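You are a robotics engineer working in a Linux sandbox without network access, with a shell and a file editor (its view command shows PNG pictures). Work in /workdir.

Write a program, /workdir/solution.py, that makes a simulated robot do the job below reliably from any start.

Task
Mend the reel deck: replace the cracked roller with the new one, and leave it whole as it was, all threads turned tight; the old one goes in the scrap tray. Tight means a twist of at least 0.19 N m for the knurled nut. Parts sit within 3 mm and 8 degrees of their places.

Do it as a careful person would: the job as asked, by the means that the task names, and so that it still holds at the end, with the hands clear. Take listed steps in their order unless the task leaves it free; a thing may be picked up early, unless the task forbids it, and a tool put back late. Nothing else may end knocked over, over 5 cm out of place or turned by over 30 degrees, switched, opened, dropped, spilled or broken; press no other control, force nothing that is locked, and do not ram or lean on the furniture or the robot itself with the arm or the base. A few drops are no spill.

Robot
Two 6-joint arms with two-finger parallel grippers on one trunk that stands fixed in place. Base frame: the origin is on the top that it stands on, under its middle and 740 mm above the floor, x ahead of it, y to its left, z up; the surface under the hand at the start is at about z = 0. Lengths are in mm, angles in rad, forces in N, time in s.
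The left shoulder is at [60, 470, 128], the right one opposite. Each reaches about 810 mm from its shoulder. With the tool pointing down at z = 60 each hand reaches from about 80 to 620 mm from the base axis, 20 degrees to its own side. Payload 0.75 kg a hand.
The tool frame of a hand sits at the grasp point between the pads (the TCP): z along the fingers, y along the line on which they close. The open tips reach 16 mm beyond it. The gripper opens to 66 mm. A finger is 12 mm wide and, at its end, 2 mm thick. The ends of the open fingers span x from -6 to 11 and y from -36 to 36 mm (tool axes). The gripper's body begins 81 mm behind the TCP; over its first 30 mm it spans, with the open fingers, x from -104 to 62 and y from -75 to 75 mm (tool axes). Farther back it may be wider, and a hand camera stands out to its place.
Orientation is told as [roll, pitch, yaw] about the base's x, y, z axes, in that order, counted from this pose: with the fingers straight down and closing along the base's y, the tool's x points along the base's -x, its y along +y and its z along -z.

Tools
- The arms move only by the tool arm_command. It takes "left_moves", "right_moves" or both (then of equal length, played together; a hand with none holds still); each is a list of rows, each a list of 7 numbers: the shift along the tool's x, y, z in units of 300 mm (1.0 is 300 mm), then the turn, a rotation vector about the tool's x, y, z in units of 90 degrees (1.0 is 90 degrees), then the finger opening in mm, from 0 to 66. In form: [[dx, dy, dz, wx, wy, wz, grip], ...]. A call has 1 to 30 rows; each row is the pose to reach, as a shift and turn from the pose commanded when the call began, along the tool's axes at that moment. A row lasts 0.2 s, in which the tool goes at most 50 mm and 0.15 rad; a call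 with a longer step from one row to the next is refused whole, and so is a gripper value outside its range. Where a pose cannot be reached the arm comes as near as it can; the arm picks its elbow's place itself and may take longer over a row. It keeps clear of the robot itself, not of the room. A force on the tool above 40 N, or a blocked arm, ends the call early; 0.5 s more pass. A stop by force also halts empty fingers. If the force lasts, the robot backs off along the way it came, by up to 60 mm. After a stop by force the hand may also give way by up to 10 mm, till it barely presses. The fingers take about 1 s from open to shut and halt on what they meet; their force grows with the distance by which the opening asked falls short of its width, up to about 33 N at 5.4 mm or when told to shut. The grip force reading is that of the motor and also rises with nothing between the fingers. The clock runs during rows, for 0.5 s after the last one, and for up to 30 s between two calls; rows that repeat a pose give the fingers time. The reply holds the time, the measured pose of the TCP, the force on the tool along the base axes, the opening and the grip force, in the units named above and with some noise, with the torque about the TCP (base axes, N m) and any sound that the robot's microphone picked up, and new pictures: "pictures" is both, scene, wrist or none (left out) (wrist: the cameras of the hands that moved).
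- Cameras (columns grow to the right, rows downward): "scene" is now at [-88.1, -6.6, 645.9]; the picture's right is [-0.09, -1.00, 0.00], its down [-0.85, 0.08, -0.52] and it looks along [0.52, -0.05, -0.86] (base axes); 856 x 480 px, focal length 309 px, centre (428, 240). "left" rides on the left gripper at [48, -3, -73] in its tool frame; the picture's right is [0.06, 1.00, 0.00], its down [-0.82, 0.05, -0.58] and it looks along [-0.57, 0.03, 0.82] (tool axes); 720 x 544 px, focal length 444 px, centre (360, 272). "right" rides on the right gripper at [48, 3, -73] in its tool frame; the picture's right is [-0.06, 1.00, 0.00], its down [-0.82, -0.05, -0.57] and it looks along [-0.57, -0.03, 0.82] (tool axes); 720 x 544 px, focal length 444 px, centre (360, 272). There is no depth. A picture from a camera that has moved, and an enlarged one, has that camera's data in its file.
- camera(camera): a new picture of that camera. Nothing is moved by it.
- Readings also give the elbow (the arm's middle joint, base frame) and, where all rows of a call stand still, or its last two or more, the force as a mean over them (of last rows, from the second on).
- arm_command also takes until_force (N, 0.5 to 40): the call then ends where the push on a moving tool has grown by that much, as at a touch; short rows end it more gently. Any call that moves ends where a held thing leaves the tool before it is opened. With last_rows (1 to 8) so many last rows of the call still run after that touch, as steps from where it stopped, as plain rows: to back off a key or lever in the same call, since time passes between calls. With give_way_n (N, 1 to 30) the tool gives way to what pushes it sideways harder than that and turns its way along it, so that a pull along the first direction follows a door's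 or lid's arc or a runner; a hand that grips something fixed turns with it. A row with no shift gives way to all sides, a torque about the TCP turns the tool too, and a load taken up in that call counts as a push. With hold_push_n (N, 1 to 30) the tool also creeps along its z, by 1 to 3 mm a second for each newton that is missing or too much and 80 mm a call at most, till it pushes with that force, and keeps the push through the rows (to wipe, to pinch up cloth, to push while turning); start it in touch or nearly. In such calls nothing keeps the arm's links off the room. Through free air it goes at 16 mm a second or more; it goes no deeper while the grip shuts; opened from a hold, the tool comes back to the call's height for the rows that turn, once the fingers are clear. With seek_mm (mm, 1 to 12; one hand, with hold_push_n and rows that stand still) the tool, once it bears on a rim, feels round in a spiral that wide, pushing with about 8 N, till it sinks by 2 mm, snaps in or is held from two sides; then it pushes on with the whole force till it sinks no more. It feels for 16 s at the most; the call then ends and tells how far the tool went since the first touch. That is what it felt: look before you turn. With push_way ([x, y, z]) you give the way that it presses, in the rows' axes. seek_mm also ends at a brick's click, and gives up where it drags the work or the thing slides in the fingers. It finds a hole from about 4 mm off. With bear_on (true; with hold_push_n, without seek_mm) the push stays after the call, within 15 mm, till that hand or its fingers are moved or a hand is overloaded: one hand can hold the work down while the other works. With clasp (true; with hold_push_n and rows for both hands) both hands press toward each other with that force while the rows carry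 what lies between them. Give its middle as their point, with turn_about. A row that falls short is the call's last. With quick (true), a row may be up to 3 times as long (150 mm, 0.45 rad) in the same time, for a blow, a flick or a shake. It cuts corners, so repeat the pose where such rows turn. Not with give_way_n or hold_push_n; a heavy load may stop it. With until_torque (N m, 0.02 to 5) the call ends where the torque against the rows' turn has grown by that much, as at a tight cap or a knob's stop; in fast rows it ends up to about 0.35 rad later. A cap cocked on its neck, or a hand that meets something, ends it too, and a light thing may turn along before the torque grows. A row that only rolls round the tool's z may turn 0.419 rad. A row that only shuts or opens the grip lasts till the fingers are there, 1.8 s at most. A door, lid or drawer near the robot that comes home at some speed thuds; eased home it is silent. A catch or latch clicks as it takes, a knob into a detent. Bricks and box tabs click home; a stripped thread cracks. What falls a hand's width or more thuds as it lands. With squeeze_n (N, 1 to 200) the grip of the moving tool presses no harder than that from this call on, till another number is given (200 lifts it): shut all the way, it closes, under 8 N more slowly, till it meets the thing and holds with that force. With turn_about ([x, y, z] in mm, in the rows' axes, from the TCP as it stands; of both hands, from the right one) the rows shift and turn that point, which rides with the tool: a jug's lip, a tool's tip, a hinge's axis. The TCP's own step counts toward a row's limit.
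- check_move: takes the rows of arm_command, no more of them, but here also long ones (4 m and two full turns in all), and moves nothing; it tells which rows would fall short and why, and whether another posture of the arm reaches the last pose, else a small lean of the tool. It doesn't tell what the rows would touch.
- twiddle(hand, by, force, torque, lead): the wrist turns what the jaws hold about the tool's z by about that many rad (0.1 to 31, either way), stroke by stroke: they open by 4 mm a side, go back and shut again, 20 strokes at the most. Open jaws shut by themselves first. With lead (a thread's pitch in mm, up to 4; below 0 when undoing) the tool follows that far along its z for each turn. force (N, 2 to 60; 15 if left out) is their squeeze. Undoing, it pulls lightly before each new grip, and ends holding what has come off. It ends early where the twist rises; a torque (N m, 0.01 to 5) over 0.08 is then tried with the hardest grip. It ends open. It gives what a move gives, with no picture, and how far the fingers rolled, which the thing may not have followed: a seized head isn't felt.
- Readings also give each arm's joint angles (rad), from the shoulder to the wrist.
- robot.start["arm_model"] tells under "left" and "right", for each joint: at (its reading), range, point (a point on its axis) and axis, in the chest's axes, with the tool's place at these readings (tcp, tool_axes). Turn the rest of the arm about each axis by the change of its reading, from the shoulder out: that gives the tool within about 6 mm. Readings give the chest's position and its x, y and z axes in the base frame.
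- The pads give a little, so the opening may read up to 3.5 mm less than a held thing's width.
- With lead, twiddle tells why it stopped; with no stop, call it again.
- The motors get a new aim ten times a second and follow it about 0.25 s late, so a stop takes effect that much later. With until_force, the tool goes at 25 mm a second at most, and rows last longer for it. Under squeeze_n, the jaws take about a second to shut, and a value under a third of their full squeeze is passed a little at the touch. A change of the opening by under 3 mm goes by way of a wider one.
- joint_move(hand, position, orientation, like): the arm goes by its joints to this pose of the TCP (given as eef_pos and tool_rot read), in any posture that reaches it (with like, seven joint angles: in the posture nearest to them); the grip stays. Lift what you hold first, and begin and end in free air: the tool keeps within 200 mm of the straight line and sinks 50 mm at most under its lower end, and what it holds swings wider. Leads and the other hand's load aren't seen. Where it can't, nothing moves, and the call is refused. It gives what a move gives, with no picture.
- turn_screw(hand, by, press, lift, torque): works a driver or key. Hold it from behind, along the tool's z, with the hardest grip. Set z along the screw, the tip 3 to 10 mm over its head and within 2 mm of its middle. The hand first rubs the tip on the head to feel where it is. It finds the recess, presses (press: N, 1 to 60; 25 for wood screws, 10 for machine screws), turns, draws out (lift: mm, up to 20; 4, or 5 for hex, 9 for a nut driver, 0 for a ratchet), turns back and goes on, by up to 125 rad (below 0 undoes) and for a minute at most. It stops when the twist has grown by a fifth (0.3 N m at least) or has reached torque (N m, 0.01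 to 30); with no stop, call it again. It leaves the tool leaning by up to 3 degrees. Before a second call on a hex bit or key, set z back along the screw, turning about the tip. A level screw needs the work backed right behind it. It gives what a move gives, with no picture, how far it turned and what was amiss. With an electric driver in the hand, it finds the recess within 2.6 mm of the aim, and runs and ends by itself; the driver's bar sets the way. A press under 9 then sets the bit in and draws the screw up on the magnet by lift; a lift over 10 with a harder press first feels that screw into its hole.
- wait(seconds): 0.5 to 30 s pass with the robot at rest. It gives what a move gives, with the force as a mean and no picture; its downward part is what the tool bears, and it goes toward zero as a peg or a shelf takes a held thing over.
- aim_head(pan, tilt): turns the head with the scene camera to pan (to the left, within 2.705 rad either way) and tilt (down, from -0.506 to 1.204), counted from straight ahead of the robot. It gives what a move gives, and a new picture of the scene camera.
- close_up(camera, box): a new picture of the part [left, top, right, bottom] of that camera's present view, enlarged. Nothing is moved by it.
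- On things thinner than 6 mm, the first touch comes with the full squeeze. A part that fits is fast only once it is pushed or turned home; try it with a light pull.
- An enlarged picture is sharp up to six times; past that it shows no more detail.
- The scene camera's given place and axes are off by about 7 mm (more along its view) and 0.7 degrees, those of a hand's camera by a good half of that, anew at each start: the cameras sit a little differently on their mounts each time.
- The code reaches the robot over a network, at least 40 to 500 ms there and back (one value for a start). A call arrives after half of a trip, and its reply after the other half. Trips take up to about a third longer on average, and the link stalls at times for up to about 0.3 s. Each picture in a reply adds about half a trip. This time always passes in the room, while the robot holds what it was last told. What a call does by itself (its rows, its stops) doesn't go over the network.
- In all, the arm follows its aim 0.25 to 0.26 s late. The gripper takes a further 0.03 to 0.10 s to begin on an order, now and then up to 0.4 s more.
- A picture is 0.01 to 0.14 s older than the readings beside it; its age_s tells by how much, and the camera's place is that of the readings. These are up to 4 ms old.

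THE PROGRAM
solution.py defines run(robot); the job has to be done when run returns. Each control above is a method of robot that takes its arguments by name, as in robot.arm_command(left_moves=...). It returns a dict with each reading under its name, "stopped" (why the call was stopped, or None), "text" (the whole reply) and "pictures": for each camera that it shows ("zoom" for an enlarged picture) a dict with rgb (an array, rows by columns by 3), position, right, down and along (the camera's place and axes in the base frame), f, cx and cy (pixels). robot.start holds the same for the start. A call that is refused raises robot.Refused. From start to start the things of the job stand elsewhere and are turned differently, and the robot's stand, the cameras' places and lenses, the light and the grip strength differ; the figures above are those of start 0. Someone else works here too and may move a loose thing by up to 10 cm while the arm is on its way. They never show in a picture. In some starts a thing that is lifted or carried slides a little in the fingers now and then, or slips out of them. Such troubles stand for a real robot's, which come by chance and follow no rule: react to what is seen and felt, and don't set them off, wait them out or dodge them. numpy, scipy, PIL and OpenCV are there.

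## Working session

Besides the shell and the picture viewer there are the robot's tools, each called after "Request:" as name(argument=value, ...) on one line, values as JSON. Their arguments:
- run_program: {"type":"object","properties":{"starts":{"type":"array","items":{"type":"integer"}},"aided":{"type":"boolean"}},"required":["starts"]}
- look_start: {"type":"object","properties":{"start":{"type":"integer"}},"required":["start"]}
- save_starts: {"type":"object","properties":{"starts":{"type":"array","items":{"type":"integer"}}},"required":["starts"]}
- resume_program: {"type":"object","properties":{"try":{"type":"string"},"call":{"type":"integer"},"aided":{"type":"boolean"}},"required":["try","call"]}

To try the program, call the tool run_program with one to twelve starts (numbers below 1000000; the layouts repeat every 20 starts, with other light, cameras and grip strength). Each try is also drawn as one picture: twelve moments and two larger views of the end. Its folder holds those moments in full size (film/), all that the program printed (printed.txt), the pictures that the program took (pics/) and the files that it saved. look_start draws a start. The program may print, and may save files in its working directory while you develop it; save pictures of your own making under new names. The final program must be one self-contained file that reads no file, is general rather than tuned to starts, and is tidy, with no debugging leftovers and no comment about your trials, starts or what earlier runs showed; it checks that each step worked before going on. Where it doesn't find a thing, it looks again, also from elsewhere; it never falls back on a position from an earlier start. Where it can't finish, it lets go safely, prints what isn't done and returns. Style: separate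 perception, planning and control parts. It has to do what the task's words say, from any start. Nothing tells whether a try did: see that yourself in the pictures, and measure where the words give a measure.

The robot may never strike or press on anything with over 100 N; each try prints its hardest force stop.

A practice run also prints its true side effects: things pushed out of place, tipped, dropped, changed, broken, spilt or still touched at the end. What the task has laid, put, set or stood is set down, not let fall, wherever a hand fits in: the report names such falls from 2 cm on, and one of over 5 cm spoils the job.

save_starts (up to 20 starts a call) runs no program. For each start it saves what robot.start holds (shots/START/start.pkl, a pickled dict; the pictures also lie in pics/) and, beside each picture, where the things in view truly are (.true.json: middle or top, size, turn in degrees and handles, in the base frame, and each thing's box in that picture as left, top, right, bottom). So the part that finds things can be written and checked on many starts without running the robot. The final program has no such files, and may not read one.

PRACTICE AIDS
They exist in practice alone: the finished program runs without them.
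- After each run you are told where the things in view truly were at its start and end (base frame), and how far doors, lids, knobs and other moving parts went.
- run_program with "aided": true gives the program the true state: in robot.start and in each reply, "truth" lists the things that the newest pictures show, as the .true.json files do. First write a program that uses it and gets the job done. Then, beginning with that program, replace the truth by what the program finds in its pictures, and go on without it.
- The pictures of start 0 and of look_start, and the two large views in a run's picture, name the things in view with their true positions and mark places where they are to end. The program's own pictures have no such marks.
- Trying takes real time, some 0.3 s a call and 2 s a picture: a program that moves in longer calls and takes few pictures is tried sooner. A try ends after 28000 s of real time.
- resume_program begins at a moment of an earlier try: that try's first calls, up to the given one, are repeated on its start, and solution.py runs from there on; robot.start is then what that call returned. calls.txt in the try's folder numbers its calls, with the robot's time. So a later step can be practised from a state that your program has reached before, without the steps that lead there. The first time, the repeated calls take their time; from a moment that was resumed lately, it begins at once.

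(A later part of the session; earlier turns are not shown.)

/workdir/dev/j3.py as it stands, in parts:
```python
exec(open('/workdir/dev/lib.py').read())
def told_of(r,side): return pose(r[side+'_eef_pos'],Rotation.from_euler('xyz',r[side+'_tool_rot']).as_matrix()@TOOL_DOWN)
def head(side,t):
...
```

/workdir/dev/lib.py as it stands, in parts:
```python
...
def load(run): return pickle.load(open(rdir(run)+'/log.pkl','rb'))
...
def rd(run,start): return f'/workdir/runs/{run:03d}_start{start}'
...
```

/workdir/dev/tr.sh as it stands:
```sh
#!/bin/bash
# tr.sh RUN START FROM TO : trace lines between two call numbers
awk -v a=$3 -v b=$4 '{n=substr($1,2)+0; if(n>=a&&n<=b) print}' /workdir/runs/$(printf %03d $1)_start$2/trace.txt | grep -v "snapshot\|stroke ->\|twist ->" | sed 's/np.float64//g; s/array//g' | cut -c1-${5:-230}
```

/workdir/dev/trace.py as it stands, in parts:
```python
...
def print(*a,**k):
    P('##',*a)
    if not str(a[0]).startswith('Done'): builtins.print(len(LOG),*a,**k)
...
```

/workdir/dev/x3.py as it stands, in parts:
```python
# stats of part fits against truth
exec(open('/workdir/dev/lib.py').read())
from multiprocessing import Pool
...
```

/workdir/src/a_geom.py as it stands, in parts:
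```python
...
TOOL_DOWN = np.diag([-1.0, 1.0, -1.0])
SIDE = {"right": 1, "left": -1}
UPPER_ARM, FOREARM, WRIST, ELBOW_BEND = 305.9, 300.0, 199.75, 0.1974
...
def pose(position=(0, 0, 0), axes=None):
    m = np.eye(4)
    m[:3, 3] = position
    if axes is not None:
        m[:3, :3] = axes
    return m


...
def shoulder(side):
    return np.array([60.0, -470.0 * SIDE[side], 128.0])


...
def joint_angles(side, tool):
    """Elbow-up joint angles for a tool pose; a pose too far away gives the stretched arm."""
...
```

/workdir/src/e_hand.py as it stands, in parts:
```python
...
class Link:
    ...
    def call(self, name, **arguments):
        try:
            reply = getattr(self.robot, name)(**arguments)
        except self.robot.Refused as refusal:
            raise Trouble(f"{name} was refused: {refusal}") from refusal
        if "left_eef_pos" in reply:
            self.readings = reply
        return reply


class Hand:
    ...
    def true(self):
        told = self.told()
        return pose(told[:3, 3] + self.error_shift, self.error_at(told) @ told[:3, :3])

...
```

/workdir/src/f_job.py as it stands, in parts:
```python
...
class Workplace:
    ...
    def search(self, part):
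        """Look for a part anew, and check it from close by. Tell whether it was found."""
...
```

```bash
cd /workdir && echo == 8; dev/tr.sh 17 8 505 600 250
```

```text
== 8
[510 t802]  look pic91 tcp [-42.82 75.97 131.84] Fz 3.1 deck 94/104 d[-0.66 0.63 -1.02] 0.09deg held 56/60 [ 0.47 -0.18 24.25] [-2.4 0.9] w25.0 left nut at [-42.36 75.78 107.59] tilt 0.3 | T [277.0, -4.0, 117.0] err [ 0.7 -0.2 2.1] yaw -65.0 tilt 1
[514 t806]  look pic92 tcp [-42.35 74.73 132.94] Fz -7.0 deck 89/102 d[ 0.1 -0.04 -0. ] 0.02deg held 54/60 [ 0.42 -0.21 24.27] [-2.4 1. ] w25.0 left nut at [-41.67 74.56 108.67] tilt 0.2 | T [278.0, -5.0, 118.0] err [ 0.3 -0.4 2.2] yaw -65.0 tilt 1
[516 t809]  look pic93 tcp [-42.09 74.68 125.49] Fz 17.3 deck 85/96 d[ 0.16 0.26 -0.14] 0.09deg held 56/61 [ 0.69 -0.15 24.18] [-3.9 0.8] w25.0 left nut at [-41.51 74.52 101.31] tilt 0.9 | T [278.0, -5.0, 110.0] err [ 0.6 -0.6 2.8] yaw -66.0 tilt 0
[519 t812]  look pic94 tcp [-43.56 75.06 140.73] Fz 1.6 deck 91/104 d[-0.07 -0.45 0.13] 0.04deg held 51/61 [ 0.19 -0.17 25.27] [-3.6 0.8] w25.0 left nut at [-42.2 74.42 115.5 ] tilt 0.3 | T [277.0, -5.0, 125.0] err [ 0.8 -0.6 2. ] yaw -66.0 tilt 1
[524 t817]  look pic95 tcp [-42.81 76.14 134.19] Fz 0.5 deck 89/102 d[ 0.03 0.29 -0.34] 0.08deg held 51/61 [ 0.11 -0.27 25.17] [-3.1 1.1] w25.0 left nut at [-41.51 75.32 109.06] tilt 0.7 | T [278.0, -4.0, 118.0] err [ 0.4 -0.5 2.6] yaw -66.0 tilt 1
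[526 t820]  look pic96 tcp [-42.58 75.08 126.37] Fz 11.0 deck 87/98 d[-0.15 0.15 0.18] 0.07deg held 54/61 [ 0.21 -0.21 25.01] [-3.5 0.9] w25.0 left nut at [-41.41 74.44 101.4 ] tilt 0.1 | T [278.0, -5.0, 110.0] err [ 0.6 -0.5 2.9] yaw -66.0 tilt 0
[528 t821]  look pic97 tcp [-42.66 74.95 139.78] Fz -7.5 deck 91/103 d[ 0.22 -0.34 0.31] 0.18deg held 58/64 [-0.51 0.06 29.29] [-3.3 0.2] w25.0 left nut at [-40.52 74.21 110.58] tilt 0.8 | T [279.0, -5.0, 120.0] err [ 0.4 -0.9 2.1] yaw -65.0 tilt 0
[536 t830]  look pic98 tcp [-44.09 75.83 134.28] Fz -3.9 deck 92/106 d[-0.25 -0.05 -0.4 ] 0.13deg held 58/63 [-0.35 0.09 29.24] [-3.6 0. ] w24.7 left nut at [-42.33 74.9 105.1 ] tilt 0.5 | T [277.0, -5.0, 114.0] err [ 0.7 -0.2 2.6] yaw -66.0 tilt 0
[538 t832]  look pic99 tcp [-43.45 75.92 130.77] Fz 3.4 deck 88/101 d[-0.06 0.31 -0.31] 0.05deg held 56/62 [-0.53 0.22 29.53] [-4. -0.4] w24.7 left nut at [-41.31 74.54 101.34] tilt 0.2 | T [278.0, -5.0, 110.0] err [ 0.7 -0.5 2.8] yaw -66.0 tilt 0
[538 t832] ## the left nut does not go over its pins; trying again
[539 t834] take left left nut
[539 t834] insert left left nut
[539 t834]  carry left left nut
[541 t836]  look pic100 tcp [-44.93 75.25 154.33] Fz 3.7 deck 92/106 d[ 0.13 -0.7 0.36] 0.16deg held 53/63 [-1.11 0.27 30.86] [-3.7 -0.7] w24.7 left nut at [-42.33 73.46 123.61] tilt 0.2 | T [277.0, -6.0, 133.0] err [ 0.6 -0.6 2.1] yaw -65.0 tilt 0
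[543 t838]  look pic101 tcp [-43.9 77.4 148.04] Fz 3.4 deck 91/105 d[ 0.09 0.47 -0.19] 0.06deg held 54/63 [-1.07 0.32 30.87] [-3.8 -0.8] w24.7 left nut at [-41.34 75.69 117.31] tilt 0.3 | T [278.0, -4.0, 126.0] err [ 0.6 -0.4 2.8] yaw -66.0 tilt 0
[551 t846]  look pic102 tcp [-44.95 76.94 140.41] Fz -3.8 deck 92/105 d[-0.04 0.01 0.18] 0.09deg held 56/63 [-0.92 0.29 30.79] [-4.1 -0.8] w24.7 left nut at [-42.53 74.99 109.76] tilt 0.2 | T [277.0, -4.0, 119.0] err [ 0.5 -1. 2.3] yaw -66.0 tilt 1
[553 t849]  look pic103 tcp [-43.92 76.52 131.68] Fz 16.9 deck 89/103 d[-0.17 0.3 -0.33] 0.23deg held 56/63 [-0.74 0.47 30.56] [-4.7 -1.3] w24.7 left nut at [-41.41 74.69 101.27] tilt 0.4 | T [278.0, -5.0, 110.0] err [ 0.6 -0.4 2.8] yaw -66.0 tilt 0
[555 t850]  look pic104 tcp [-44.67 76.99 146.82] Fz -8.1 deck 93/103 d[ 0.04 -0.14 0.14] 0.16deg held 58/66 [-2.05 0.42 33.95] [-4.1 -1.2] w24.7 left nut at [-40.81 73.97 113.17] tilt 0.7 | T [278.0, -5.0, 123.0] err [ 1.1 -0.9 1.7] yaw -66.0 tilt 1
[560 t856]  look pic105 tcp [-45.53 77.81 140.16] Fz 5.7 deck 91/106 d[-0.17 0. -0.16] 0.03deg held 59/65 [-1.87 0.48 33.74] [-4.3 -1.3] w24.7 left nut at [-41.97 75.3 106.65] tilt 0.4 | T [277.0, -4.0, 116.0] err [ 1. -0.8 2.2] yaw -66.0 tilt 0
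[562 t859]  look pic106 tcp [-45.01 77.29 134.9 ] Fz 15.6 deck 90/106 d[0.13 0.09 0.04] 0.11deg held 60/65 [-1.7 0.52 33.68] [-4.8 -1.4] w24.7 left nut at [-41.48 74.77 101.45] tilt 0.5 | T [278.0, -5.0, 110.0] err [ 0.5 -0.3 3. ] yaw -66.0 tilt 0
[564 t860]  look pic107 tcp [-45.39 78.32 148.85] Fz -8.5 deck 90/104 d[-0. -0.28 -0.05] 0.16deg held 62/70 [-3.14 0.62 36.45] [-3.8 -1.6] w24.7 left nut at [-40.68 74.62 112.76] tilt 0.7 | T [278.0, -5.0, 122.0] err [ 1.2 -0.3 2.3] yaw -66.0 tilt 1
[571 t868]  look pic108 tcp [-46.01 78.61 144.35] Fz 2.7 deck 91/106 d[0.07 0.08 0. ] 0.04deg held 61/67 [-2.94 0.63 36.25] [-4. -1.6] w24.7 left nut at [-41.85 75.3 108.37] tilt 0.2 | T [277.0, -4.0, 117.0] err [ 1.2 -0.7 2.9] yaw -66.0 tilt 0
[573 t870]  look pic109 tcp [-46.13 78.23 137.39] Fz 4.5 deck 91/106 d[-0.1 0.12 -0.16] 0.11deg held 61/67 [-2.93 0.86 36.26] [-4.8 -2. ] w24.5 left nut at [-41.49 74.76 101.47] tilt 0.3 | T [278.0, -5.0, 110.0] err [ 0.5 -0.3 3. ] yaw -68.0 tilt 0
[574 t872]  >> arm_command stopped in row 2 (left hand): the held thing left the tool; the commanded pose is now the measured one
[574 t872] ## the left nut slipped out of the fingers; trying again
[575 t874] take left left nut
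[575 t874]  search left nut
[580 t880]   candidates -> [([282., 14., 93.])]
[582 t887]    look pic112 tcp [-35.7 75.94 171.48] Fz -7.2 deck 141/159 d[ 0.17 -0.47 0.19] 0.48deg
[582 t887]   sight -> True 78/85 78/85 (2.9s) left nut at [-41.48 74.68 101.31] tilt 1.0 | T [278.0, -5.0, 110.0] err [ 0.3 -0.3 2.8] yaw -70.0 tilt 0
[582 t887]  pick left left nut
[585 t893]    look pic113 tcp [-42.31 74.45 179.86] Fz -7.1 deck 142/160 d[-0.08 -0.33 -0.02] 0.10deg
[585 t893]   sight -> True 80/85 80/85 (2.9s) left nut at [-41.37 74.56 101.37] tilt 1.3 | T [278.0, -5.0, 110.0] err [ 0.4 -0.4 2.9] yaw -70.0 tilt 0
[587 t898]    look pic114 tcp [-42.35 75.21 151. ] Fz 5.0 deck 133/155 d[-0.15 0.46 0.15] 0.34deg
[587 t898]   sight -> True 80/86 left nut at [-41.66 74.69 101.8 ] tilt 1.3 | T [278.0, -5.0, 110.0] err [ 0.1 -0.3 3.3] yaw -70.0 tilt 0
[592 t905]   pull -> False Fz -19.8
[593 t906]   let_go left
[595 t910] ## the left nut does not come away; trying again
[597 t911] look pic115 tcp [-42.13 73.89 155.35] Fz 4.8 deck 126/152 d[ 0.15 -0.02 -0.65] 0.33deg
[600 t914]  look pic116 tcp [-42.43 75.54 133.98] Fz 3.5 deck 121/150 d[-0.34 0.35 0.03] 0.15deg
[600 t914] sight -> True 68/86 left nut at [-41.61 74.79 101.18] tilt 0.9 | T [278.0, -5.0, 110.0] err [ 0.3 -0.4 2.7] yaw -71.0 tilt 0
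```

```bash
cd /workdir && python3 - <<'E'
import re,glob,numpy as np
rows={}
for f in sorted(glob.glob('runs/01[367]_*/trace.txt')):
    L=open(f).read().split('\n'); ins=False; prev=None; first={}
    for l in L:
        m=re.search(r'sight -> True \S+ (left|right) nut at \[\s*(\S+)\s+(\S+)\s+([\d.]+)\s*\]',l)
        if m and m[1] not in first: first[m[1]]=float(m[4])
        if re.search(r'\] +insert ',l): ins=True; seq=[]
        m=re.search(r'Fz (\S+) .*w[\d.]+ (.*) at \[\s*(\S+)\s+(\S+)\s+([\d.]+)\s*\] tilt (\S+)',l)
        if ins and m: seq.append((m[2],float(m[5]),float(m[1]),float(m[6])))
        if ins and ('let_go' in l or '##' in l):
            ins=False
            if seq:
                n=seq[-1][0]; rows.setdefault(n.split()[-1],[]).append((f.split('/')[1],len(seq),seq[-1][1],seq[-1][2],seq[-1][3],round(seq[-1][1]-first.get(n.split()[0],93)+93,1)))
for n,R in rows.items():
    print(n,len(R),'looks',np.bincount([r[1] for r in R]),'z',np.percentile([r[2] for r in R],[0,5,25,50,75,95,100]).round(1),'z unbiased',np.percentile([r[5] for r in R],[0,5,25,50,75,95,100]).round(1),'Fz',np.percentile([r[3] for r in R],[0,50,100]),'tilt',np.percentile([r[4] for r in R],[50,95,100]))
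    print([r for r in R if r[1]>5])
E
```

```text
roller 20 looks [ 0  0  0  0 10  7  0  1  1  1] z [77.  77.5 78.1 78.7 80.1 81.4 81.6] z unbiased [77.  77.5 78.1 78.7 80.1 81.4 81.6] Fz [-3.8   4.55 12.8 ] tilt [0.55  2.505 2.6  ]
[('016_start19', 7, 78.44, 5.2, 1.5, 78.4), ('017_start4', 8, 80.54, 6.1, 0.5, 80.5), ('017_start9', 9, 78.23, 0.5, 2.0, 78.2)]
cover 20 looks [ 0  0  0  0 12  7  0  0  1] z [85.  85.1 86.  87.2 88.3 88.9 89.9] z unbiased [85.  85.1 86.1 87.2 88.3 89.  89.9] Fz [0.9  4.45 7.4 ] tilt [0.2   0.625 1.1  ]
[('016_start1', 8, 87.16, 2.2, 0.1, 87.2)]
nut 41 looks [ 0  0  0  0 23 12  0  1  2  0  1  0  1  0  0  1] z [ 97.5  97.8  98.4  99.   99.5 100.8 101.5] z unbiased [ 90.6  91.8  92.6  94.3  98.7  99.8 100. ] Fz [ 0.7 10.9 18.3] tilt [0.7 1.3 1.8]
[('016_start13', 8, 100.84, 14.4, 1.1, 94.0), ('017_start13', 12, 99.53, 10.6, 0.8, 92.7), ('017_start3', 7, 97.46, 12.3, 1.8, 90.6), ('017_start6', 8, 98.92, 0.9, 0.1, 92.1), ('017_start8', 15, 101.34, 3.4, 0.2, 94.2), ('017_start8', 10, 101.47, 4.5, 0.3, 94.3)]
```

```bash
cd /workdir && dev/tr.sh 17 14 80 480 235 | grep -v "carry\|take \|let_go\|put_aside" | sed 's/ *look / look /; s/ *sight ->/ sight/; s/left nut at//; s/yaw [-0-9.]* tilt/tilt/' | cut -c1-200 | head -150
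```

```text
[81 t125] look pic15 tcp [-43.43 76.25 152.22] Fz 6.5 deck 152/158 d[ 0.13 0.26 -0.29] 0.26deg
[81 t125] sight True 75/86  [-42.15 75.24 100.59] tilt 1.8 | T [278.0, 95.0, 110.0] err [-0.5 0.3 2.1] tilt 0
[84 t129]  pull -> True Fz -6.9
[86 t130] look pic16 tcp [-43.48 74.18 142.51] Fz -8.7 deck 102/107 d[-0.14 -0.08 -0.11] 0.14deg held 50/60 [ 0.46 -0.17 25.25] [-1.8 0.8] w24.8  [-43.17 74.26 117.26] tilt 0.3 | T [277.0, 94.0, 128.0
[87 t130]  set_down left nut [320.1 87.41 62.6 ] yaw 0.00
[88 t133] ## the left nut slipped out of the fingers; trying again
[90 t136] search left nut
[95 t140]  candidates -> [([325., 86., 63.]), ([303., 81., 93.])]
[98 t148] look pic21 tcp [ 12.25 65.89 142.66] Fz 6.6 deck 66/91 d[ 0.46 -0.4 0.55] 0.55deg
[98 t148] sight True 27/87 84/97 (3.2s)  [-8.38 67.25 74.47] tilt 88.7 | T [323.0, 86.0, 75.0] err [ 0.1 0.1 -0.3] tilt 90
[104 t162] look pic22 tcp [-71.22 -79.77 186.22] Fz -6.4 deck 199/201 d[-5.31 -4.42 1.02] 3.66deg
[106 t163] look pic23 tcp [-43.01 -73.83 154.34] Fz 5.2 deck 155/156 d[-0.21 0.13 -0.29] 0.11deg
[109 t166] look pic24 tcp [-41.55 -74.62 126.01] Fz 5.7 deck 138/144 d[ 0.06 0.31 -0.12] 0.04deg
[109 t166] sight True 69/86 right nut at [-41.76 -75.26 92.95] tilt 0.9 | T [278.0, -55.0, 104.0] err [ 0.2 -0.1 0.5] tilt 0
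[160 t257] look pic25 tcp [-41.37 -74.88 132.96] Fz 3.2 deck 137/146 d[-0.01 -0.16 -0.06] 0.04deg
[160 t257] sight True 72/86 right nut at [-41.59 -74.97 98.85] tilt 0.7 | T [278.0, -55.0, 110.0] err [0.3 0.2 0.3] tilt 0
[160 t257] pick right right nut
[162 t259] look pic26 tcp [-41.86 -75.35 180.5 ] Fz -7.2 deck 157/161 d[ 0.01 -0.07 0.24] 0.06deg
[162 t259] sight True 82/86 82/86 (2.9s) right nut at [-41.39 -75.13 98.59] tilt 1.0 | T [278.0, -55.0, 110.0] err [0.4 0. 0.1] tilt 0
[164 t263] look pic27 tcp [-42.74 -75.23 150.15] Fz 5.8 deck 146/153 d[ 0.02 0.12 -0.65] 0.21deg
[164 t263] sight True 73/86 right nut at [-41.62 -74.99 98.58] tilt 0.7 | T [278.0, -55.0, 110.0] err [0.4 0.1 0.1] tilt 0
[167 t267]  pull -> True Fz -4.9
[169 t268] look pic28 tcp [-41.68 -74.08 138.45] Fz -9.2 deck 100/102 d[-0.15 0.05 0.4 ] 0.20deg held 58/60 [-0.08 -0.01 25.36] [ 0.4 -0.4] w24.7 right nut at [-41.81 -74.27 113.09] tilt 0.4 | T [278.
[170 t268]  set_down right nut [320.56 -48.59 62.6 ] yaw 0.00
[171 t271] ## the right nut slipped out of the fingers; trying again
[173 t273] search right nut
[177 t278]  candidates -> [([327., -53., 63.])]
[180 t285] look pic32 tcp [ 14.35 -71.95 141.87] Fz 4.1 deck 78/90 d[-0.18 0.32 -0.08] 0.21deg
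[180 t285] sight True 80/85 80/85 (2.9s) right nut at [ 8.2 -71.05 60.26] tilt 0.3 | T [328.0, -51.0, 74.0] err [ 0.3 -0.1 -2.2] tilt 0
[182 t293]  pick left cover
[186 t298] look pic33 tcp [-39.56 0.47 164.59] Fz -4.9 deck 114/121 d[1.21 0.81 0.23] 0.49deg
[186 t298] sight True 73/88 (4.5s) 73/88 (4.5s) cover at [-41.96 -1.45 79.58] tilt 0.6 | T [278.0, 20.0, 94.0] err [-0. -1.6 -0.9] tilt 0
[189 t305] look pic34 tcp [-41.3 -1.66 134.79] Fz -5.0 deck 75/96 d[-0.33 0.36 -0.49] 0.29deg
[189 t305] sight True 63/79 cover at [-41.91 -1.23 79.74] tilt 0.5 | T [278.0, 20.0, 94.0] err [ 0. -1.3 -0.8] tilt 0
[195 t313]   pull -> True Fz -8.1
[198 t315]   watch_cover -> deck 227/272 cover 63/84 range 1.0025 d [0.7 0.1 0.17] rot [ 0.54 -0.35 -0.06] cover at [-40.8 -0.22 114.24] tilt 0.6 | T [279.0, 20.0, 128.0] err [ 0.1 -0.3 -0.3] tilt 0
[198 t315] look pic36 tcp [-40.86 -1.45 145.37] Fz -8.8 deck 227/272 d[0.64 0.22 0.17] 0.24deg held 49/59 [ 0.71 -0.16 31.15] [0.4 0.1] w23.1 cover at [-40.8 -0.22 114.24] tilt 0.6 | T [279.0, 20.0, 1
[199 t315]  set_down cover [128. 156. 0.] yaw 0.00
[203 t324] look pic38 tcp [-184.8 135.14 47.37] Fz 4.7 held 49/59 [-0.53 0.22 35.42] [-0.3 -0.3] w23.1 cover at [-184.64 134.93 11.94] tilt 0.9 | T [134.0, 156.0, 25.0] err [ 1.3 -1.3 0.4] tilt 1
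[208 t330] look pic39 tcp [-182.89 137.73 74.47] Fz -8.9
[208 t330] sight True 77/82 77/82 cover at [-182.47 138.99 0.99] tilt 0.0 | T [136.0, 158.0, 14.0] err [1.5 1. 0.5] tilt 0
[208 t330]  pick left left nut
[213 t337] look pic40 tcp [ -0.25 66.3 139.01] Fz 5.9 deck 68/86 d[-2.23 -1.01 -2.76] 1.20deg
[213 t337] sight True 85/98 88/98 (2.8s)  [-7.55 67.68 71.88] tilt 87.6 | T [323.0, 86.0, 75.0] err [ 0.9 0.5 -2.6] tilt 90
[217 t345] look pic41 tcp [ 9.78 65.43 112.42] Fz 5.4 deck 43/57 d[ 1.03 -0.04 2.01] 1.04deg
[217 t345] sight True 75/98  [-8.21 68.01 74.55] tilt 88.7 | T [323.0, 86.0, 75.0] err [ 0.2 0.8 -0.2] tilt 90
[221 t350]   pull -> True Fz -8.2
[223 t351] look pic42 tcp [ 6.49 64.33 97.52] Fz -8.5 deck 28/35 d[ 0.41 -0.11 -0.1 ] 0.09deg held 86/95 [13.71 0.03 11.01] [-57.3 0. ] w24.8  [-7.48 65.83 86.95] tilt 91.3 | T [324.0, 84.0, 87.0] err
[224 t351]   set_down left nut [125.22 313.72 13. ] yaw -1.37
[236 t368] look pic44 tcp [-183.78 281.87 40.92] Fz 6.9 held 78/95 [13.7 0.06 10.9 ] [-57.3 -0.1] w24.8  [-186.44 295.41 30.14] tilt 90.7 | T [133.0, 303.0, 29.0] err [2.8 1.1 1. ] tilt 89
[241 t373] look pic45 tcp [-181.58 280.36 62.82] Fz -10.2
[241 t373] sight True 77/98 80/98  [-183.79 294.18 13.85] tilt 89.1 | T [135.0, 301.0, 13.0] err [3.6 1.9 1. ] tilt 90
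[241 t373]  pick left left nut
[245 t380] look pic46 tcp [-179.78 281.36 84.22] Fz 7.2
[245 t380] sight True 75/98 75/98 (2.6s)  [-183.26 294.61 13.27] tilt 88.9 | T [135.0, 301.0, 13.0] err [4. 2.3 0.5] tilt 90
[249 t390] look pic47 tcp [-175.87 253.75 50.12] Fz 6.1
[249 t390] sight True 89/105  [-183.32 293.69 12.38] tilt 89.7 | T [135.0, 301.0, 13.0] err [ 4. 1.4 -0.6] tilt 90
[254 t396]   pull -> True Fz -6.4
[256 t398] look pic48 tcp [-178.61 273.35 58.82] Fz -9.6 held 50/58 [12.13 0.02 20.2 ] [-46.9 0.1] w24.8  [-182.94 294.66 49.73] tilt 91.3 | T [135.0, 301.0, 50.0] err [ 4.4 2.4 -0.5] tilt 90
[257 t398] ## there is no free spot for the left nut; trying again
[259 t402]   set_down left nut [100. 304. 0.] yaw 0.20
[262 t413]     >> arm_command left hand out of reach, approached as far as the arm can: row 6 (row 6: the arm would meet the robot's body; short by 12.0 mm and 0.0 rad)
[264 t415]     >> arm_command left hand out of reach, approached as far as the arm can: row 1 (row 1: the arm would meet the robot's body; short by 9.0 mm and 0.0 rad)
[266 t416]     >> arm_command left hand out of reach, approached as far as the arm can: row 1 (row 1: the arm would meet the robot's body; short by 10.0 mm and 0.0 rad)
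[268 t418]     >> arm_command left hand out of reach, approached as far as the arm can: row 1 (row 1: the arm would meet the robot's body; short by 9.0 mm and 0.0 rad)
[270 t419]     >> arm_command left hand out of reach, approached as far as the arm can: row 1 (row 1: the arm would meet the robot's body; short by 7.0 mm and 0.0 rad)
[272 t421]     >> arm_command left hand out of reach, approached as far as the arm can: row 1 (row 1: the arm would meet the robot's body; short by 11.0 mm and 0.0 rad)
[274 t422]     >> arm_command left hand out of reach, approached as far as the arm can: row 1 (row 1: the arm would meet the robot's body; short by 10.0 mm and 0.017 rad)
[276 t424]     >> arm_command left hand out of reach, approached as far as the arm can: row 1 (row 1: the arm would meet the robot's body; short by 9.0 mm and 0.017 rad)
[277 t424] look pic51 tcp [-223.68 282.41 45.92] Fz 4.2 held 45/57 [12.01 -0.32 20.46] [-47. 0.1] w24.8  [-214.08 284.01 24.27] tilt 0.5 | T [109.0, 310.0, 36.0] err [-3. -5.9 -0.2] tilt 4
[279 t426]    >> arm_command left hand out of reach, approached as far as the arm can: row 1 (row 1: the arm would meet the robot's body; short by 16.0 mm and 0.017 rad)
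[281 t428]    >> arm_command left hand out of reach, approached as far as the arm can: row 1 (row 1: the arm would meet the robot's body; short by 17.0 mm and 0.017 rad)
[283 t429]    >> arm_command left hand out of reach, approached as far as the arm can: row 1 (row 1: the arm would meet the robot's body; short by 18.0 mm and 0.017 rad)
[285 t431]    >> arm_command left hand out of reach, approached as far as the arm can: row 1 (row 1: the arm would meet the robot's body; short by 16.0 mm and 0.017 rad)
[287 t432]    >> arm_command left hand out of reach, approached as far as the arm can: row 1 (row 1: the arm would meet the robot's body; short by 17.0 mm and 0.017 rad)
[289 t434]    >> arm_command left hand out of reach, approached as far as the arm can: row 1 (row 1: the arm would meet the robot's body; short by 17.0 mm and 0.017 rad)
[291 t436]    >> arm_command left hand out of reach, approached as far as the arm can: row 1 (row 1: the arm would meet the robot's body; short by 17.0 mm and 0.017 rad)
[293 t437]    >> arm_command left hand out of reach, approached as far as the arm can: row 1 (row 1: the arm would meet the robot's body; short by 17.0 mm and 0.017 rad)
[295 t439]    >> arm_command left hand out of reach, approached as far as the arm can: row 1 (row 1: the arm would meet the robot's body; short by 17.0 mm and 0.017 rad)
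[295 t439] ## the left hand does not get to its place; trying again
[298 t443]   set_down left nut [217.72 246.78 13. ] yaw -2.94
[302 t463] look pic53 tcp [-115.47 223.84 38.32] Fz 5.8 held 50/58 [11.83 0.02 21.54] [-47. 0.2] w24.8  [-93.93 228.14 27.3 ] tilt 89.8 | T [216.0, 251.0, 26.0] err [-1.2 -5.2 1.3] tilt 88
[307 t469] look pic54 tcp [-138.39 219.62 53.12] Fz -10.1
[307 t469] sight True 93/105 93/105  [-93.76 226.4 15.03] tilt 89.2 | T [217.0, 250.0, 13.0] err [-2. -5.8 2.2] tilt 90
[307 t469]  pick left left nut
[311 t479] look pic55 tcp [-104.88 223.51 86.62] Fz 6.6
[311 t479] sight True 93/105 93/105 (2.9s)  [-88.69 234.42 13.22] tilt 90.4 | T [217.0, 250.0, 13.0] err [3.1 2. 0.1] tilt 90
[315 t492] look pic56 tcp [-128.07 226.78 50.22] Fz 6.1
[315 t492] sight True 71/107  [-94.26 226.57 15.57] tilt 89.1 | T [217.0, 250.0, 13.0] err [-2.5 -5.7 2.8] tilt 90
[317 t493] look pic57 tcp [-132.69 219.3 51.72] Fz 0.5
[317 t493] sight True 83/105  [-93.62 226.57 15.33] tilt 89.0 | T [217.0, 250.0, 13.0] err [-1.9 -5.6 2.5] tilt 90
[320 t497]   pull -> True Fz -10.1
[322 t499] look pic58 tcp [-114.68 222.64 63.12] Fz -11.0 held 39/42 [11.82 0.02 19.61] [-46.8 -0.1] w24.8  [-94.3 226.61 53.48] tilt 88.7 | T [215.0, 250.0, 50.0] err [-0.6 -5.6 3.7] tilt 90
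[323 t499]   set_down left nut [322.28 229.22 13. ] yaw 0.20
[328 t516] look pic60 tcp [ 31.5 216.44 37.42] Fz 4.8 held 53/57 [11.8 0.04 19.59] [-46.8 -0.1] w24.8  [ 10.96 212.36 28.23] tilt 90.0 | T [343.0, 230.0, 31.0] err [-0.8 4.6 -2.8] tilt 90
[334 t522] look pic61 tcp [ 55.11 218.16 53.02] Fz -5.4
[334 t522] sight True 96/106 96/106  [ 12.27 207.48 9.26] tilt 90.1 | T [344.0, 225.0, 13.0] err [-0.5 4.7 -3.8] tilt 90
[334 t522]  pick left left nut
[338 t530] look pic62 tcp [ 23.88 209.37 81.62] Fz 5.8
[338 t530] sight True 80/98 80/98 (2.4s)  [ 15.35 204.74 13.14] tilt 89.6 | T [344.0, 225.0, 13.0] err [2.6 2. 0.2] tilt 90
[342 t539] look pic63 tcp [ 54.39 212.97 51.72] Fz 9.0
[342 t539] sight True 88/105  [ 12.4 207.35 9.51] tilt 90.1 | T [344.0, 225.0, 13.0] err [-0.3 4.6 -3.5] tilt 90
[344 t541] look pic64 tcp [ 50.49 214.68 46.22] Fz 7.5
[344 t541] sight True 88/105  [ 12.38 207.48 9.33] tilt 89.9 | T [344.0, 225.0, 13.0] err [-0.3 4.8 -3.7] tilt 90
[348 t546]   pull -> True Fz -8.3
[350 t548] look pic65 tcp [ 33.08 211.74 53.52] Fz -7.4 held 55/57 [13.09 0.02 18.12] [-46.8 -0.1] w24.8  [ 12.24 207.68 46.52] tilt 90.7 | T [344.0, 225.0, 50.0] err [-0.5 4.9 -3.6] tilt 90
[351 t548]   set_down left nut [ 92. 304. 0.] yaw 0.40
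[352 t553]     >> arm_command heard: thud
[352 t553]     >> arm_command stopped in row 6 (left hand): the held thing left the tool; the commanded pose is now the measured one
[352 t553] ## the left nut slipped out of the fingers; trying again
[353 t554]  search left nut
[358 t559]   candidates -> [([250., 221., 5.])]
[362 t566] look pic69 tcp [-61.96 199.86 86.12] Fz 3.5
[362 t566] sight True 61/86 94/129 (2.7s)  [-55.3 204.62 23.46] tilt 178.5 | T [263.0, 223.0, 12.0] err [ 2. 1.6 -0. ] tilt 180
[362 t566]  pick left left nut
[365 t572] look pic70 tcp [-55.94 204.94 80.42] Fz 5.6
[365 t572] sight True 89/128 89/128 (2.8s)  [-55.03 204.96 23.7 ] tilt 178.4 | T [263.0, 223.0, 12.0] err [2.3 2. 0.2] tilt 180
[370 t588] look pic71 tcp [-79.51 213.52 45.22] Fz 5.6
[370 t588] sight True 90/124  [-63.41 197.91 24.15] tilt 178.8 | T [263.0, 223.0, 12.0] err [-6.5 -4.9 0.6] tilt 180
[372 t589] look pic72 tcp [-86.53 207.24 46.42] Fz 0.6
[372 t589] sight True 88/125  [-62.02 197.89 24.07] tilt 178.4 | T [263.0, 223.0, 12.0] err [-5.3 -5. 0.6] tilt 180
[379 t598]   pull -> True Fz -9.4
[381 t600] look pic73 tcp [-68.35 201.78 60.02] Fz -10.3 held 53/72 [ 7.04 -0.07 0.49] [-32.1 0.5] w24.8  [-62.67 199.52 63.56] tilt 179.6 | T [261.0, 224.0, 50.0] err [-3.7 -4.6 2.1] tilt 179
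[382 t600]   set_down left nut [ 66.28 293.22 13. ] yaw 0.20
[387 t618] look pic75 tcp [-244.31 274.28 35.12] Fz 5.5 held 49/77 [ 7.06 -0.05 0.97] [-33. 0.3] w24.8  [-247.41 273.55 28.74] tilt 89.2 | T [86.0, 301.0, 29.0] err [-2.1 -5.2 -0.1] tilt 87
[392 t624] look pic76 tcp [-273.93 265.78 41.52] Fz -9.9
[392 t624] sight True 85/125 85/125  [-244.71 273.78 11.72] tilt 90.0 | T [89.0, 301.0, 13.0] err [-2.4 -4.9 -1.3] tilt 90
[392 t624]  pick left left nut
[397 t636] look pic77 tcp [-232.7 277.04 82.72] Fz 7.0
[397 t636] sight True 80/98 80/98 (2.7s)  [-238.08 278.68 12.81] tilt 89.2 | T [89.0, 301.0, 13.0] err [ 4.2 -0. -0. ] tilt 90
[401 t645] look pic78 tcp [-222.58 281.3 51.12] Fz 7.6
[401 t645] sight True 81/98  [-239.3 279.87 14. ] tilt 89.3 | T [89.0, 301.0, 13.0] err [3. 1.1 1.1] tilt 90
[405 t650]   pull -> True Fz -10.9
[407 t652] look pic79 tcp [-225.37 283.91 62.32] Fz -11.0 held 77/95 [15.24 -0.05 11.71] [-57.3 0.3] w24.8  [-240.36 280.92 50.65] tilt 89.6 | T [88.0, 302.0, 49.0] err [2.9 1.2 1.7] tilt 90
[408 t652]   set_down left nut [192.33 247.74 13. ] yaw -0.59
[411 t658] look pic81 tcp [-106.49 220.51 40.02] Fz 5.6 held 86/98 [14.91 -0.07 14.28] [-57.2 0.3] w24.8  [-118.94 228.97 25.89] tilt 93.4 | T [208.0, 241.0, 25.0] err [2.6 1.5 0.2] tilt 92
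[418 t666] look pic82 tcp [-109.48 222.62 64.92] Fz -9.2
[418 t666] sight True 102/121 102/121  [-120.1 227.13 13.55] tilt 89.0 | T [207.0, 240.0, 13.0] err [2.4 0.7 0.8] tilt 90
[418 t666]  pick left left nut
[420 t668] look pic83 tcp [-111.68 221.13 83.42] Fz -8.8
[420 t668] sight True 84/98 84/98 (2.5s)  [-119.45 227.64 13. ] tilt 89.1 | T [207.0, 240.0, 13.0] err [3.1 1.2 0.2] tilt 90
[422 t672] look pic84 tcp [-106.89 219.61 51.62] Fz 7.2
[422 t672] sight True 77/96  [-119.79 227.4 13.74] tilt 89.2 | T [207.0, 240.0, 13.0] err [2.7 1. 0.9] tilt 90
[425 t676]   pull -> True Fz -9.6
[427 t678] look pic85 tcp [-108.49 219.22 62.92] Fz -10.7 held 80/96 [13.89 0.08 11.4 ] [-57.3 -0.3] w24.7  [-120.09 227.04 51.65] tilt 90.8 | T [207.0, 239.0, 51.0] err [2.5 1.6 0.5] tilt 90
[428 t678]   set_down left nut [129.22 313.72 13. ] yaw -1.37
[431 t682] look pic87 tcp [-179.78 281.56 40.92] Fz 6.9 held 79/96 [13.89 0.1 11.15] [-57.3 -0.5] w24.7  [-182.32 295.1 29.62] tilt 91.1 | T [137.0, 302.0, 28.0] err [2.8 1.8 1.4] tilt 89
[436 t688] look pic88 tcp [-178.58 282.55 63.62] Fz -11.0
[436 t688] sight True 88/122 88/122  [-180.04 293.69 13.69] tilt 89.4 | T [139.0, 301.0, 13.0] err [3.3 1.4 0.8] tilt 90
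[436 t688]  pick left left nut
```

```bash
cd /workdir && python3 - <<'E'
import pickle,glob
for d in sorted(glob.glob('runs/01[67]_*')):
    L=pickle.load(open(d+'/log.pkl','rb')); last={}
    for n,name,kw,r in L:
        for t in r.get('truth',[]):
            if t['name'] in('reel deck leaflet','spares board','portable reel deck','scrap tray'):
                c=(t['centre'][0],t['centre'][1],t['yaw'])
                if t['name'] in last and max(abs(a-b) for a,b in zip(c,last[t['name']][0]))>1.5: print(d,t['name'],last[t['name']],'->',c,n)
                last[t['name']]=(c,n)
E
dev/tr.sh 17 14 780 960 235 | grep "##\|set_down\|pick\|>>\|sight" | cut -c1-190 | head -50
```

```text
runs/016_start13 scrap tray ((289.0, 300.0, -95.0), 250) -> (288.0, 297.0, -95.0) 251
runs/016_start16 scrap tray ((270.0, 365.0, -63.0), 231) -> (272.0, 365.0, -63.0) 232
runs/016_start17 scrap tray ((322.0, 318.0, -59.0), 261) -> (324.0, 317.0, -59.0) 262
runs/017_start0 scrap tray ((322.0, 263.0, -70.0), 164) -> (320.0, 259.0, -69.0) 165
runs/017_start13 scrap tray ((288.0, 300.0, -95.0), 285) -> (290.0, 299.0, -95.0) 286
runs/017_start13 scrap tray ((290.0, 299.0, -95.0), 286) -> (289.0, 297.0, -95.0) 287
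runs/017_start14 reel deck leaflet ((573.0, 54.0, -91.0), 330) -> (575.0, 53.0, -92.0) 331
runs/017_start14 reel deck leaflet ((575.0, 53.0, -92.0), 332) -> (577.0, 53.0, -92.0) 333
runs/017_start14 scrap tray ((292.0, 355.0, -59.0), 541) -> (294.0, 354.0, -59.0) 542
runs/017_start4 scrap tray ((326.0, 343.0, -120.0), 265) -> (328.0, 342.0, -120.0) 266
runs/017_start7 scrap tray ((332.0, 244.0, -76.0), 280) -> (334.0, 245.0, -76.0) 281
[781 t1160]   sight -> True 72/87 left nut at [-178.35 281.48 1.96] tilt 0.4 | T [138.0, 300.0, 12.0] err [3.6 1.4 1.5] yaw 95.0 tilt 0
[789 t1171]   >> arm_command stopped in row 9 (left hand): the held thing left the tool; the commanded pose is now the measured one
[789 t1171] ## the left nut slipped out of the fingers; trying again
[798 t1185]   sight -> True 58/86 88/129 (2.3s) left nut at [-117.65 280.07 24.95] tilt 179.0 | T [199.0, 297.0, 12.0] err [3.5 3.1 1.5] yaw 168.0 tilt 180
[798 t1185]  pick left left nut
[801 t1190]   sight -> True 85/128 88/128 (2.7s) left nut at [-117.03 279.89 24.01] tilt 178.7 | T [199.0, 297.0, 12.0] err [3.8 3.1 0.5] yaw 168.0 tilt 180
[805 t1201]   sight -> True 93/122 left nut at [-118.34 272.77 24.2 ] tilt 178.5 | T [199.0, 297.0, 12.0] err [ 2.4 -4.1 0.7] yaw 168.0 tilt 180
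[807 t1202]   sight -> True 95/123 left nut at [-118.24 272.98 24.67] tilt 177.7 | T [199.0, 297.0, 12.0] err [ 2.3 -3.9 1.2] yaw 168.0 tilt 180
[813 t1209]   set_down left nut [ 70. 283.95 13. ] yaw 0.00
[819 t1225]     >> arm_command left hand out of reach, approached as far as the arm can: row 1 (row 1: the arm would meet the robot's body; short by 3.0 mm and 0.017 rad)
[821 t1227]     >> arm_command left hand out of reach, approached as far as the arm can: row 1 (row 1: the arm would meet the robot's body; short by 3.0 mm and 0.017 rad)
[824 t1229]    >> arm_command left hand out of reach, approached as far as the arm can: row 1 (row 1: the arm would meet the robot's body; short by 5.0 mm and 0.017 rad)
[826 t1230]    >> arm_command left hand out of reach, approached as far as the arm can: row 1 (row 1: the arm would meet the robot's body; short by 5.0 mm and 0.017 rad)
[828 t1232]    >> arm_command left hand out of reach, approached as far as the arm can: row 1 (row 1: the arm would meet the robot's body; short by 3.0 mm and 0.0 rad)
[834 t1238]    >> arm_command left hand out of reach, approached as far as the arm can: row 4 (row 4: the arm would meet the robot's body; short by 5.0 mm and 0.0 rad)
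[838 t1242]    sight -> True 78/126 66/85 left nut at [-210.69 260.02 12.65] tilt 90.3 | T [93.0, 286.0, 13.0] err [ 4.8 -5.8 -0.4] yaw -89.0 tilt 90
[838 t1242]  pick left left nut
[844 t1255]   sight -> True 55/105 88/99 (2.4s) left nut at [-235.5 267.37 16.31] tilt 89.2 | T [93.0, 286.0, 13.0] err [3. 1.4 3.5] yaw -89.0 tilt 90
[849 t1264]   sight -> True 86/105 left nut at [-237.13 274.28 11.82] tilt 91.0 | T [93.0, 286.0, 13.0] err [ 1.4 8.3 -1.4] yaw -89.0 tilt 90
[851 t1266]   sight -> True 88/105 left nut at [-237.67 274.4 11.4 ] tilt 91.2 | T [93.0, 286.0, 13.0] err [ 0.8 8.4 -1.8] yaw -89.0 tilt 90
[857 t1274]   >> arm_command stopped in row 10 (left hand): the held thing left the tool; the commanded pose is now the measured one
[857 t1274] ## the left nut slipped out of the fingers; trying again
[866 t1291]   sight -> True 28/86 87/99 (2.4s) left nut at [-237.75 198.51 15.88] tilt 89.0 | T [92.0, 217.0, 13.0] err [1.7 1. 3.1] yaw -92.0 tilt 90
[866 t1291]  pick left left nut
[869 t1295]   sight -> True 85/98 85/98 (2.3s) left nut at [-237.3 198.02 14.5 ] tilt 88.7 | T [92.0, 217.0, 13.0] err [2.2 0.5 1.8] yaw -92.0 tilt 90
[874 t1304]   sight -> True 80/103 left nut at [-238.24 198.12 14.67] tilt 89.4 | T [92.0, 217.0, 13.0] err [1.2 0.5 1.8] yaw -92.0 tilt 90
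[882 t1312]   set_down left nut [ 60.33 187.74 13. ] yaw -0.59
[891 t1323]    sight -> True 84/98 84/98 left nut at [-249.99 169.37 13.9 ] tilt 90.0 | T [78.0, 182.0, 13.0] err [1.6 1. 0.9] yaw -122.0 tilt 90
[891 t1323]  pick left left nut
[893 t1326]   sight -> True 84/99 84/99 (2.6s) left nut at [-249.84 169.11 14.03] tilt 90.0 | T [78.0, 182.0, 13.0] err [1.8 0.8 1. ] yaw -122.0 tilt 90
[895 t1330]   sight -> True 93/120 left nut at [-250.39 169.04 14.52] tilt 90.1 | T [78.0, 182.0, 13.0] err [1.2 0.7 1.5] yaw -122.0 tilt 90
[901 t1336]   set_down left nut [166. 128.05 13. ] yaw -3.14
[910 t1351]    sight -> True 104/122 104/122 left nut at [-145.85 108.8 13.25] tilt 89.4 | T [162.0, 128.0, 13.0] err [0.6 0.8 0.4] yaw 91.0 tilt 90
[910 t1351]  pick left left nut
[914 t1361]   sight -> True 93/105 93/105 (2.6s) left nut at [-144.97 108.76 14.07] tilt 90.1 | T [162.0, 128.0, 13.0] err [1.5 0.7 1.1] yaw 91.0 tilt 90
[918 t1374]   sight -> True 79/107 left nut at [-150.76 102.48 16.41] tilt 89.1 | T [162.0, 128.0, 13.0] err [-4.3 -5.5 3.6] yaw 91.0 tilt 90
[920 t1375]   sight -> True 84/105 left nut at [-150.77 102.64 16.29] tilt 89.0 | T [162.0, 128.0, 13.0] err [-4.3 -5.3 3.5] yaw 91.0 tilt 90
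[927 t1382]   set_down left nut [208. 260. 0.] yaw 0.00
[938 t1403]    sight -> True 66/108 66/108 left nut at [-102.54 239.55 -0.22] tilt 1.5 | T [223.0, 267.0, 12.0] err [-5.4 -7.7 -0.7] yaw -166.0 tilt 0
[938 t1403]  pick left left nut
[943 t1417]   sight -> True 76/87 76/87 (2.5s) left nut at [-93.84 249.23 1.67] tilt 0.6 | T [223.0, 267.0, 12.0] err [3. 2.2 1.2] yaw -166.0 tilt 0
[947 t1425]   sight -> True 78/86 left nut at [-94.14 248.79 1.26] tilt 0.1 | T [223.0, 267.0, 12.0] err [2.9 1.8 0.8] yaw -166.0 tilt 0
```

View /workdir/runs/017_start14/film.png

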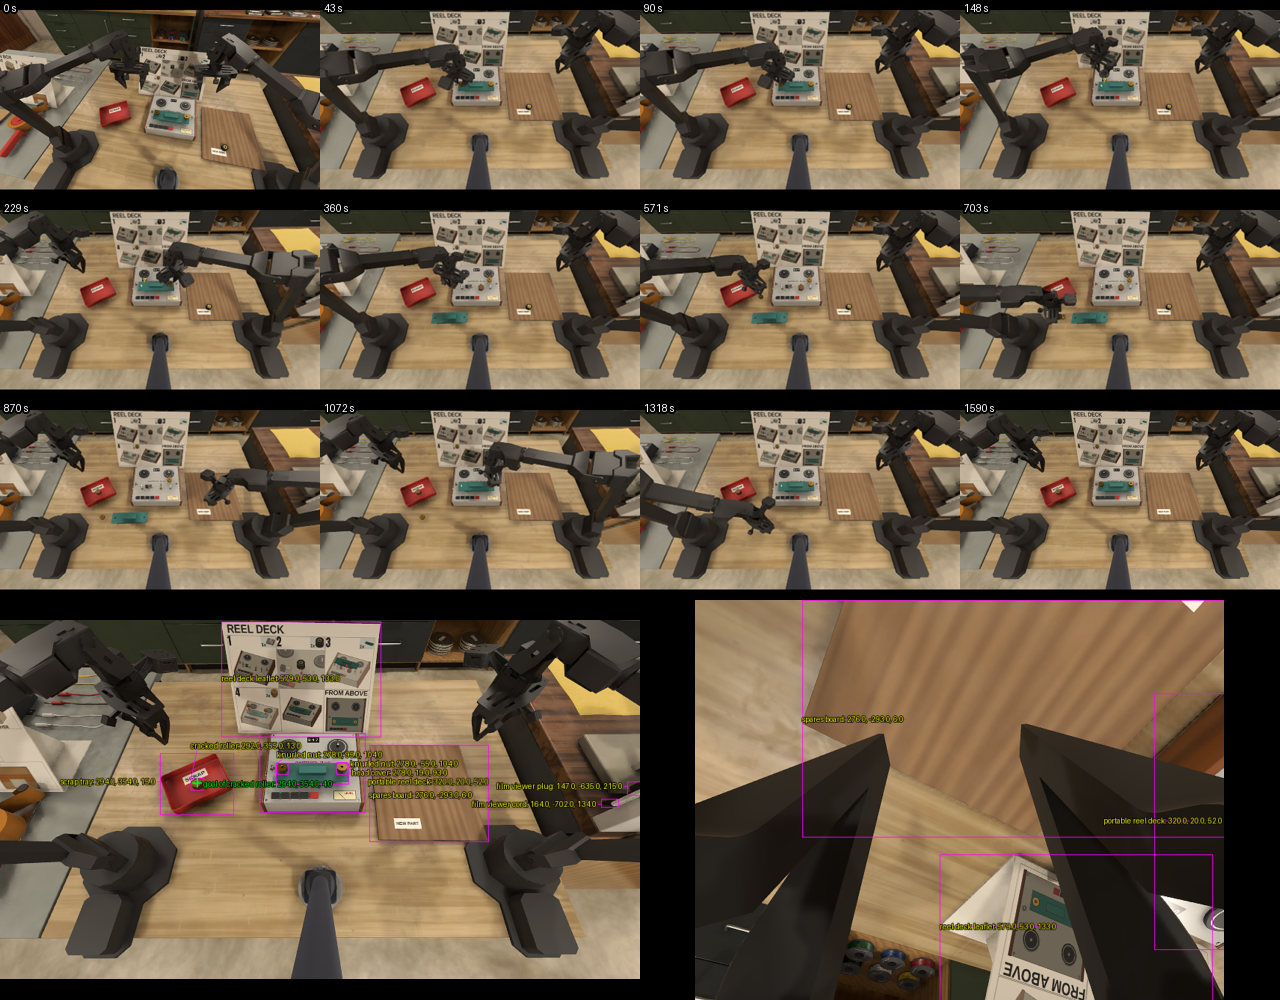

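```bash
cd /workdir && cat > dev/x4.py <<'E'
exec(open('/workdir/dev/lib.py').read())
def told(r,s): return pose(r[s+'_eef_pos'],Rotation.from_euler('xyz',r[s+'_tool_rot']).as_matrix()@TOOL_DOWN)
for d in sorted(glob.glob('/workdir/runs/01[367]_*')):
    L=pickle.load(open(d+'/log.pkl','rb')); last=-99
    for n,name,kw,r in L:
        if 'out of reach' in r['text']:
            s='left' if 'left hand out' in r['text'] else 'right'; t=told(r,s); w=t[:3,3]-WRIST*t[:3,2]
            if n-last>8: print(d[-12:],n,s,t[:3,3].round(),'wrist',w.round(),'r',round(np.hypot(*(w-shoulder(s))[:2])),joint_angles(s,t),r['text'].split('(row')[1][:50])
            last=n
L=pickle.load(open(rd(17,14)+'/log.pkl','rb'))
for n in (328,330,331,333): r=L[n-1][3]; t=told(r,'left'); print(n,t[:3,3],t[:3,3]-WRIST*t[:3,2],t[:3,0])
rel=[]
for f in sorted(glob.glob('/workdir/shots/*/pics/000_scene.true.json')):
    j=json.load(open(f)); j=j['things'] if isinstance(j,dict) and 'things' in j else j
    T={t['name']:t for t in j}
    if 'reel deck leaflet' in T: l=T['reel deck leaflet']; rel.append(np.subtract(l['centre'],T['portable reel deck']['centre'])[:2])
print(l,np.min(rel,0),np.max(rel,0),T['spares board'])
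# range of wrist radius in successful poses
R=[]
for d in sorted(glob.glob('/workdir/runs/01[67]_*')):
    for n,name,kw,r in pickle.load(open(d+'/log.pkl','rb')):
        for s in SIDE:
            if s+'_moves' in kw and 'out of reach' not in r['text']:
                t=told(r,s); w=t[:3,3]-WRIST*t[:3,2]; R.append((np.hypot(*(w-shoulder(s))[:2]),*w,*joint_angles(s,t)))
R=np.array(R); print(R[np.argsort(R[:,0])[:60:6]])
E
python3 dev/x4.py
```

```text
/017_start14 262 left [ 98. 298.  64.] wrist [-68. 274. 172.] r 234 [ 2.15  0.04  2.53 -0.69  1.41  2.74]  6: the arm would meet the robot's body; short by 
/017_start14 819 left [ 80. 277.  32.] wrist [-92. 290. 134.] r 235 [ 2.27  0.2   2.54 -0.81  1.29  2.83]  1: the arm would meet the robot's body; short by Traceback (most recent call last):
  File "/workdir/dev/x4.py", line 11, in <module>
    for n in (328,330,331,333): r=L[n-1][3]; t=told(r,'left'); print(n,t[:3,3],t[:3,3]-WRIST*t[:3,2],t[:3,0])
                                               ~~~~^^^^^^^^^^
  File "/workdir/dev/x4.py", line 2, in told
    def told(r,s): return pose(r[s+'_eef_pos'],Rotation.from_euler('xyz',r[s+'_tool_rot']).as_matrix()@TOOL_DOWN)
                               ~^^^^^^^^^^^^^^
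KeyError: 'left_eef_pos'
```

```bash
cd /workdir && sed -i 's/for n in (328,330,331,333): r=L\[n-1\]\[3\]/for n in (327,330,331,332): r=L[n-1][3]/; s/print(R\[np.argsort(R\[:,0\])\[:60:6\]\])/print(R[np.argsort(R[:,0])[:40:8]]); print(R[np.argsort(-R[:,4])[:80:8]])/' dev/x4.py && python3 dev/x4.py
```

```text
/017_start14 262 left [ 98. 298.  64.] wrist [-68. 274. 172.] r 234 [ 2.15  0.04  2.53 -0.69  1.41  2.74]  6: the arm would meet the robot's body; short by 
/017_start14 819 left [ 80. 277.  32.] wrist [-92. 290. 134.] r 235 [ 2.27  0.2   2.54 -0.81  1.29  2.83]  1: the arm would meet the robot's body; short by 
327 [350.5 232.2  35.5] [458.54 245.5  202.98] [-0.83 -0.13  0.54]
330 [350.3 230.1  27.2] [458.73 243.06 194.46] [-0.83 -0.13  0.55]
331 [351.8 228.2  20.4] [459.06 242.16 188.33] [-0.83 -0.13  0.54]
332 [351.8 227.6  19.9] [458.86 241.75 187.94] [-0.83 -0.13  0.54]
{'name': 'reel deck leaflet', 'centre': [619.0, 92.0, 133.0], 'size': [420.0, 193.0, 265.0], 'yaw': -87.0, 'tilt': 0, 'foot_top_z': [0.0, 265.0], 'box': [290, 15, 507, 171]} [ 249. -108.] [307. 124.] {'name': 'spares board', 'centre': [340.0, -363.0, 6.0], 'size': [280.0, 310.0, 11.0], 'yaw': -78.0, 'tilt': 0, 'foot_top_z': [0.0, 11.0], 'box': [529, 179, 737, 335]}
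[[ 126.95  133.25 -366.31  431.61    0.96   -0.78    2.19    0.05    1.73    0.36]
 [ 136.45  128.84 -352.19  430.85    1.04   -0.75    2.18    0.      1.71    0.44]
 [ 156.36  147.42  340.36  429.24    0.98   -0.68    2.15    0.01    1.68    0.39]
 [ 174.06  106.71 -302.32  310.58    1.3    -0.56    2.48   -0.75    1.13   -1.59]
 [ 178.29  124.19  303.66  250.87    1.2    -0.41    2.61   -0.07    0.89    0.61]]
[[ 253.6  -120.08  291.43  267.26    2.36   -0.18    2.34   -0.68    1.71    2.53]
 [ 232.6   -87.33  290.01  134.7     2.26    0.19    2.55   -0.81    1.25    2.84]
 [ 250.71  -89.36  268.64  123.89    2.21    0.27    2.49   -0.7     1.28    2.88]
 [ 346.81    9.16  126.94  208.56    1.72    0.22    2.08   -0.76    1.05   -1.01]
 [ 204.5    36.02  266.91  266.04    1.69   -0.35    2.5    -1.05    1.32    2.12]
 [ 344.73   28.19  126.74  218.41    1.66    0.19    2.08   -0.77    1.04   -1.06]
 [ 291.2    68.78 -178.93  282.23    1.54   -0.09    2.19   -0.03    1.13    0.86]
 [ 288.76   72.39  181.51  247.84    1.53   -0.03    2.25   -0.05    0.9     0.94]
 [ 281.87   78.85 -188.77  362.97    1.5    -0.23    2.04   -0.03    1.38    0.82]
 [ 253.89   80.6   216.95  281.01    1.49   -0.21    2.32   -0.05    1.02    0.88]]
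```

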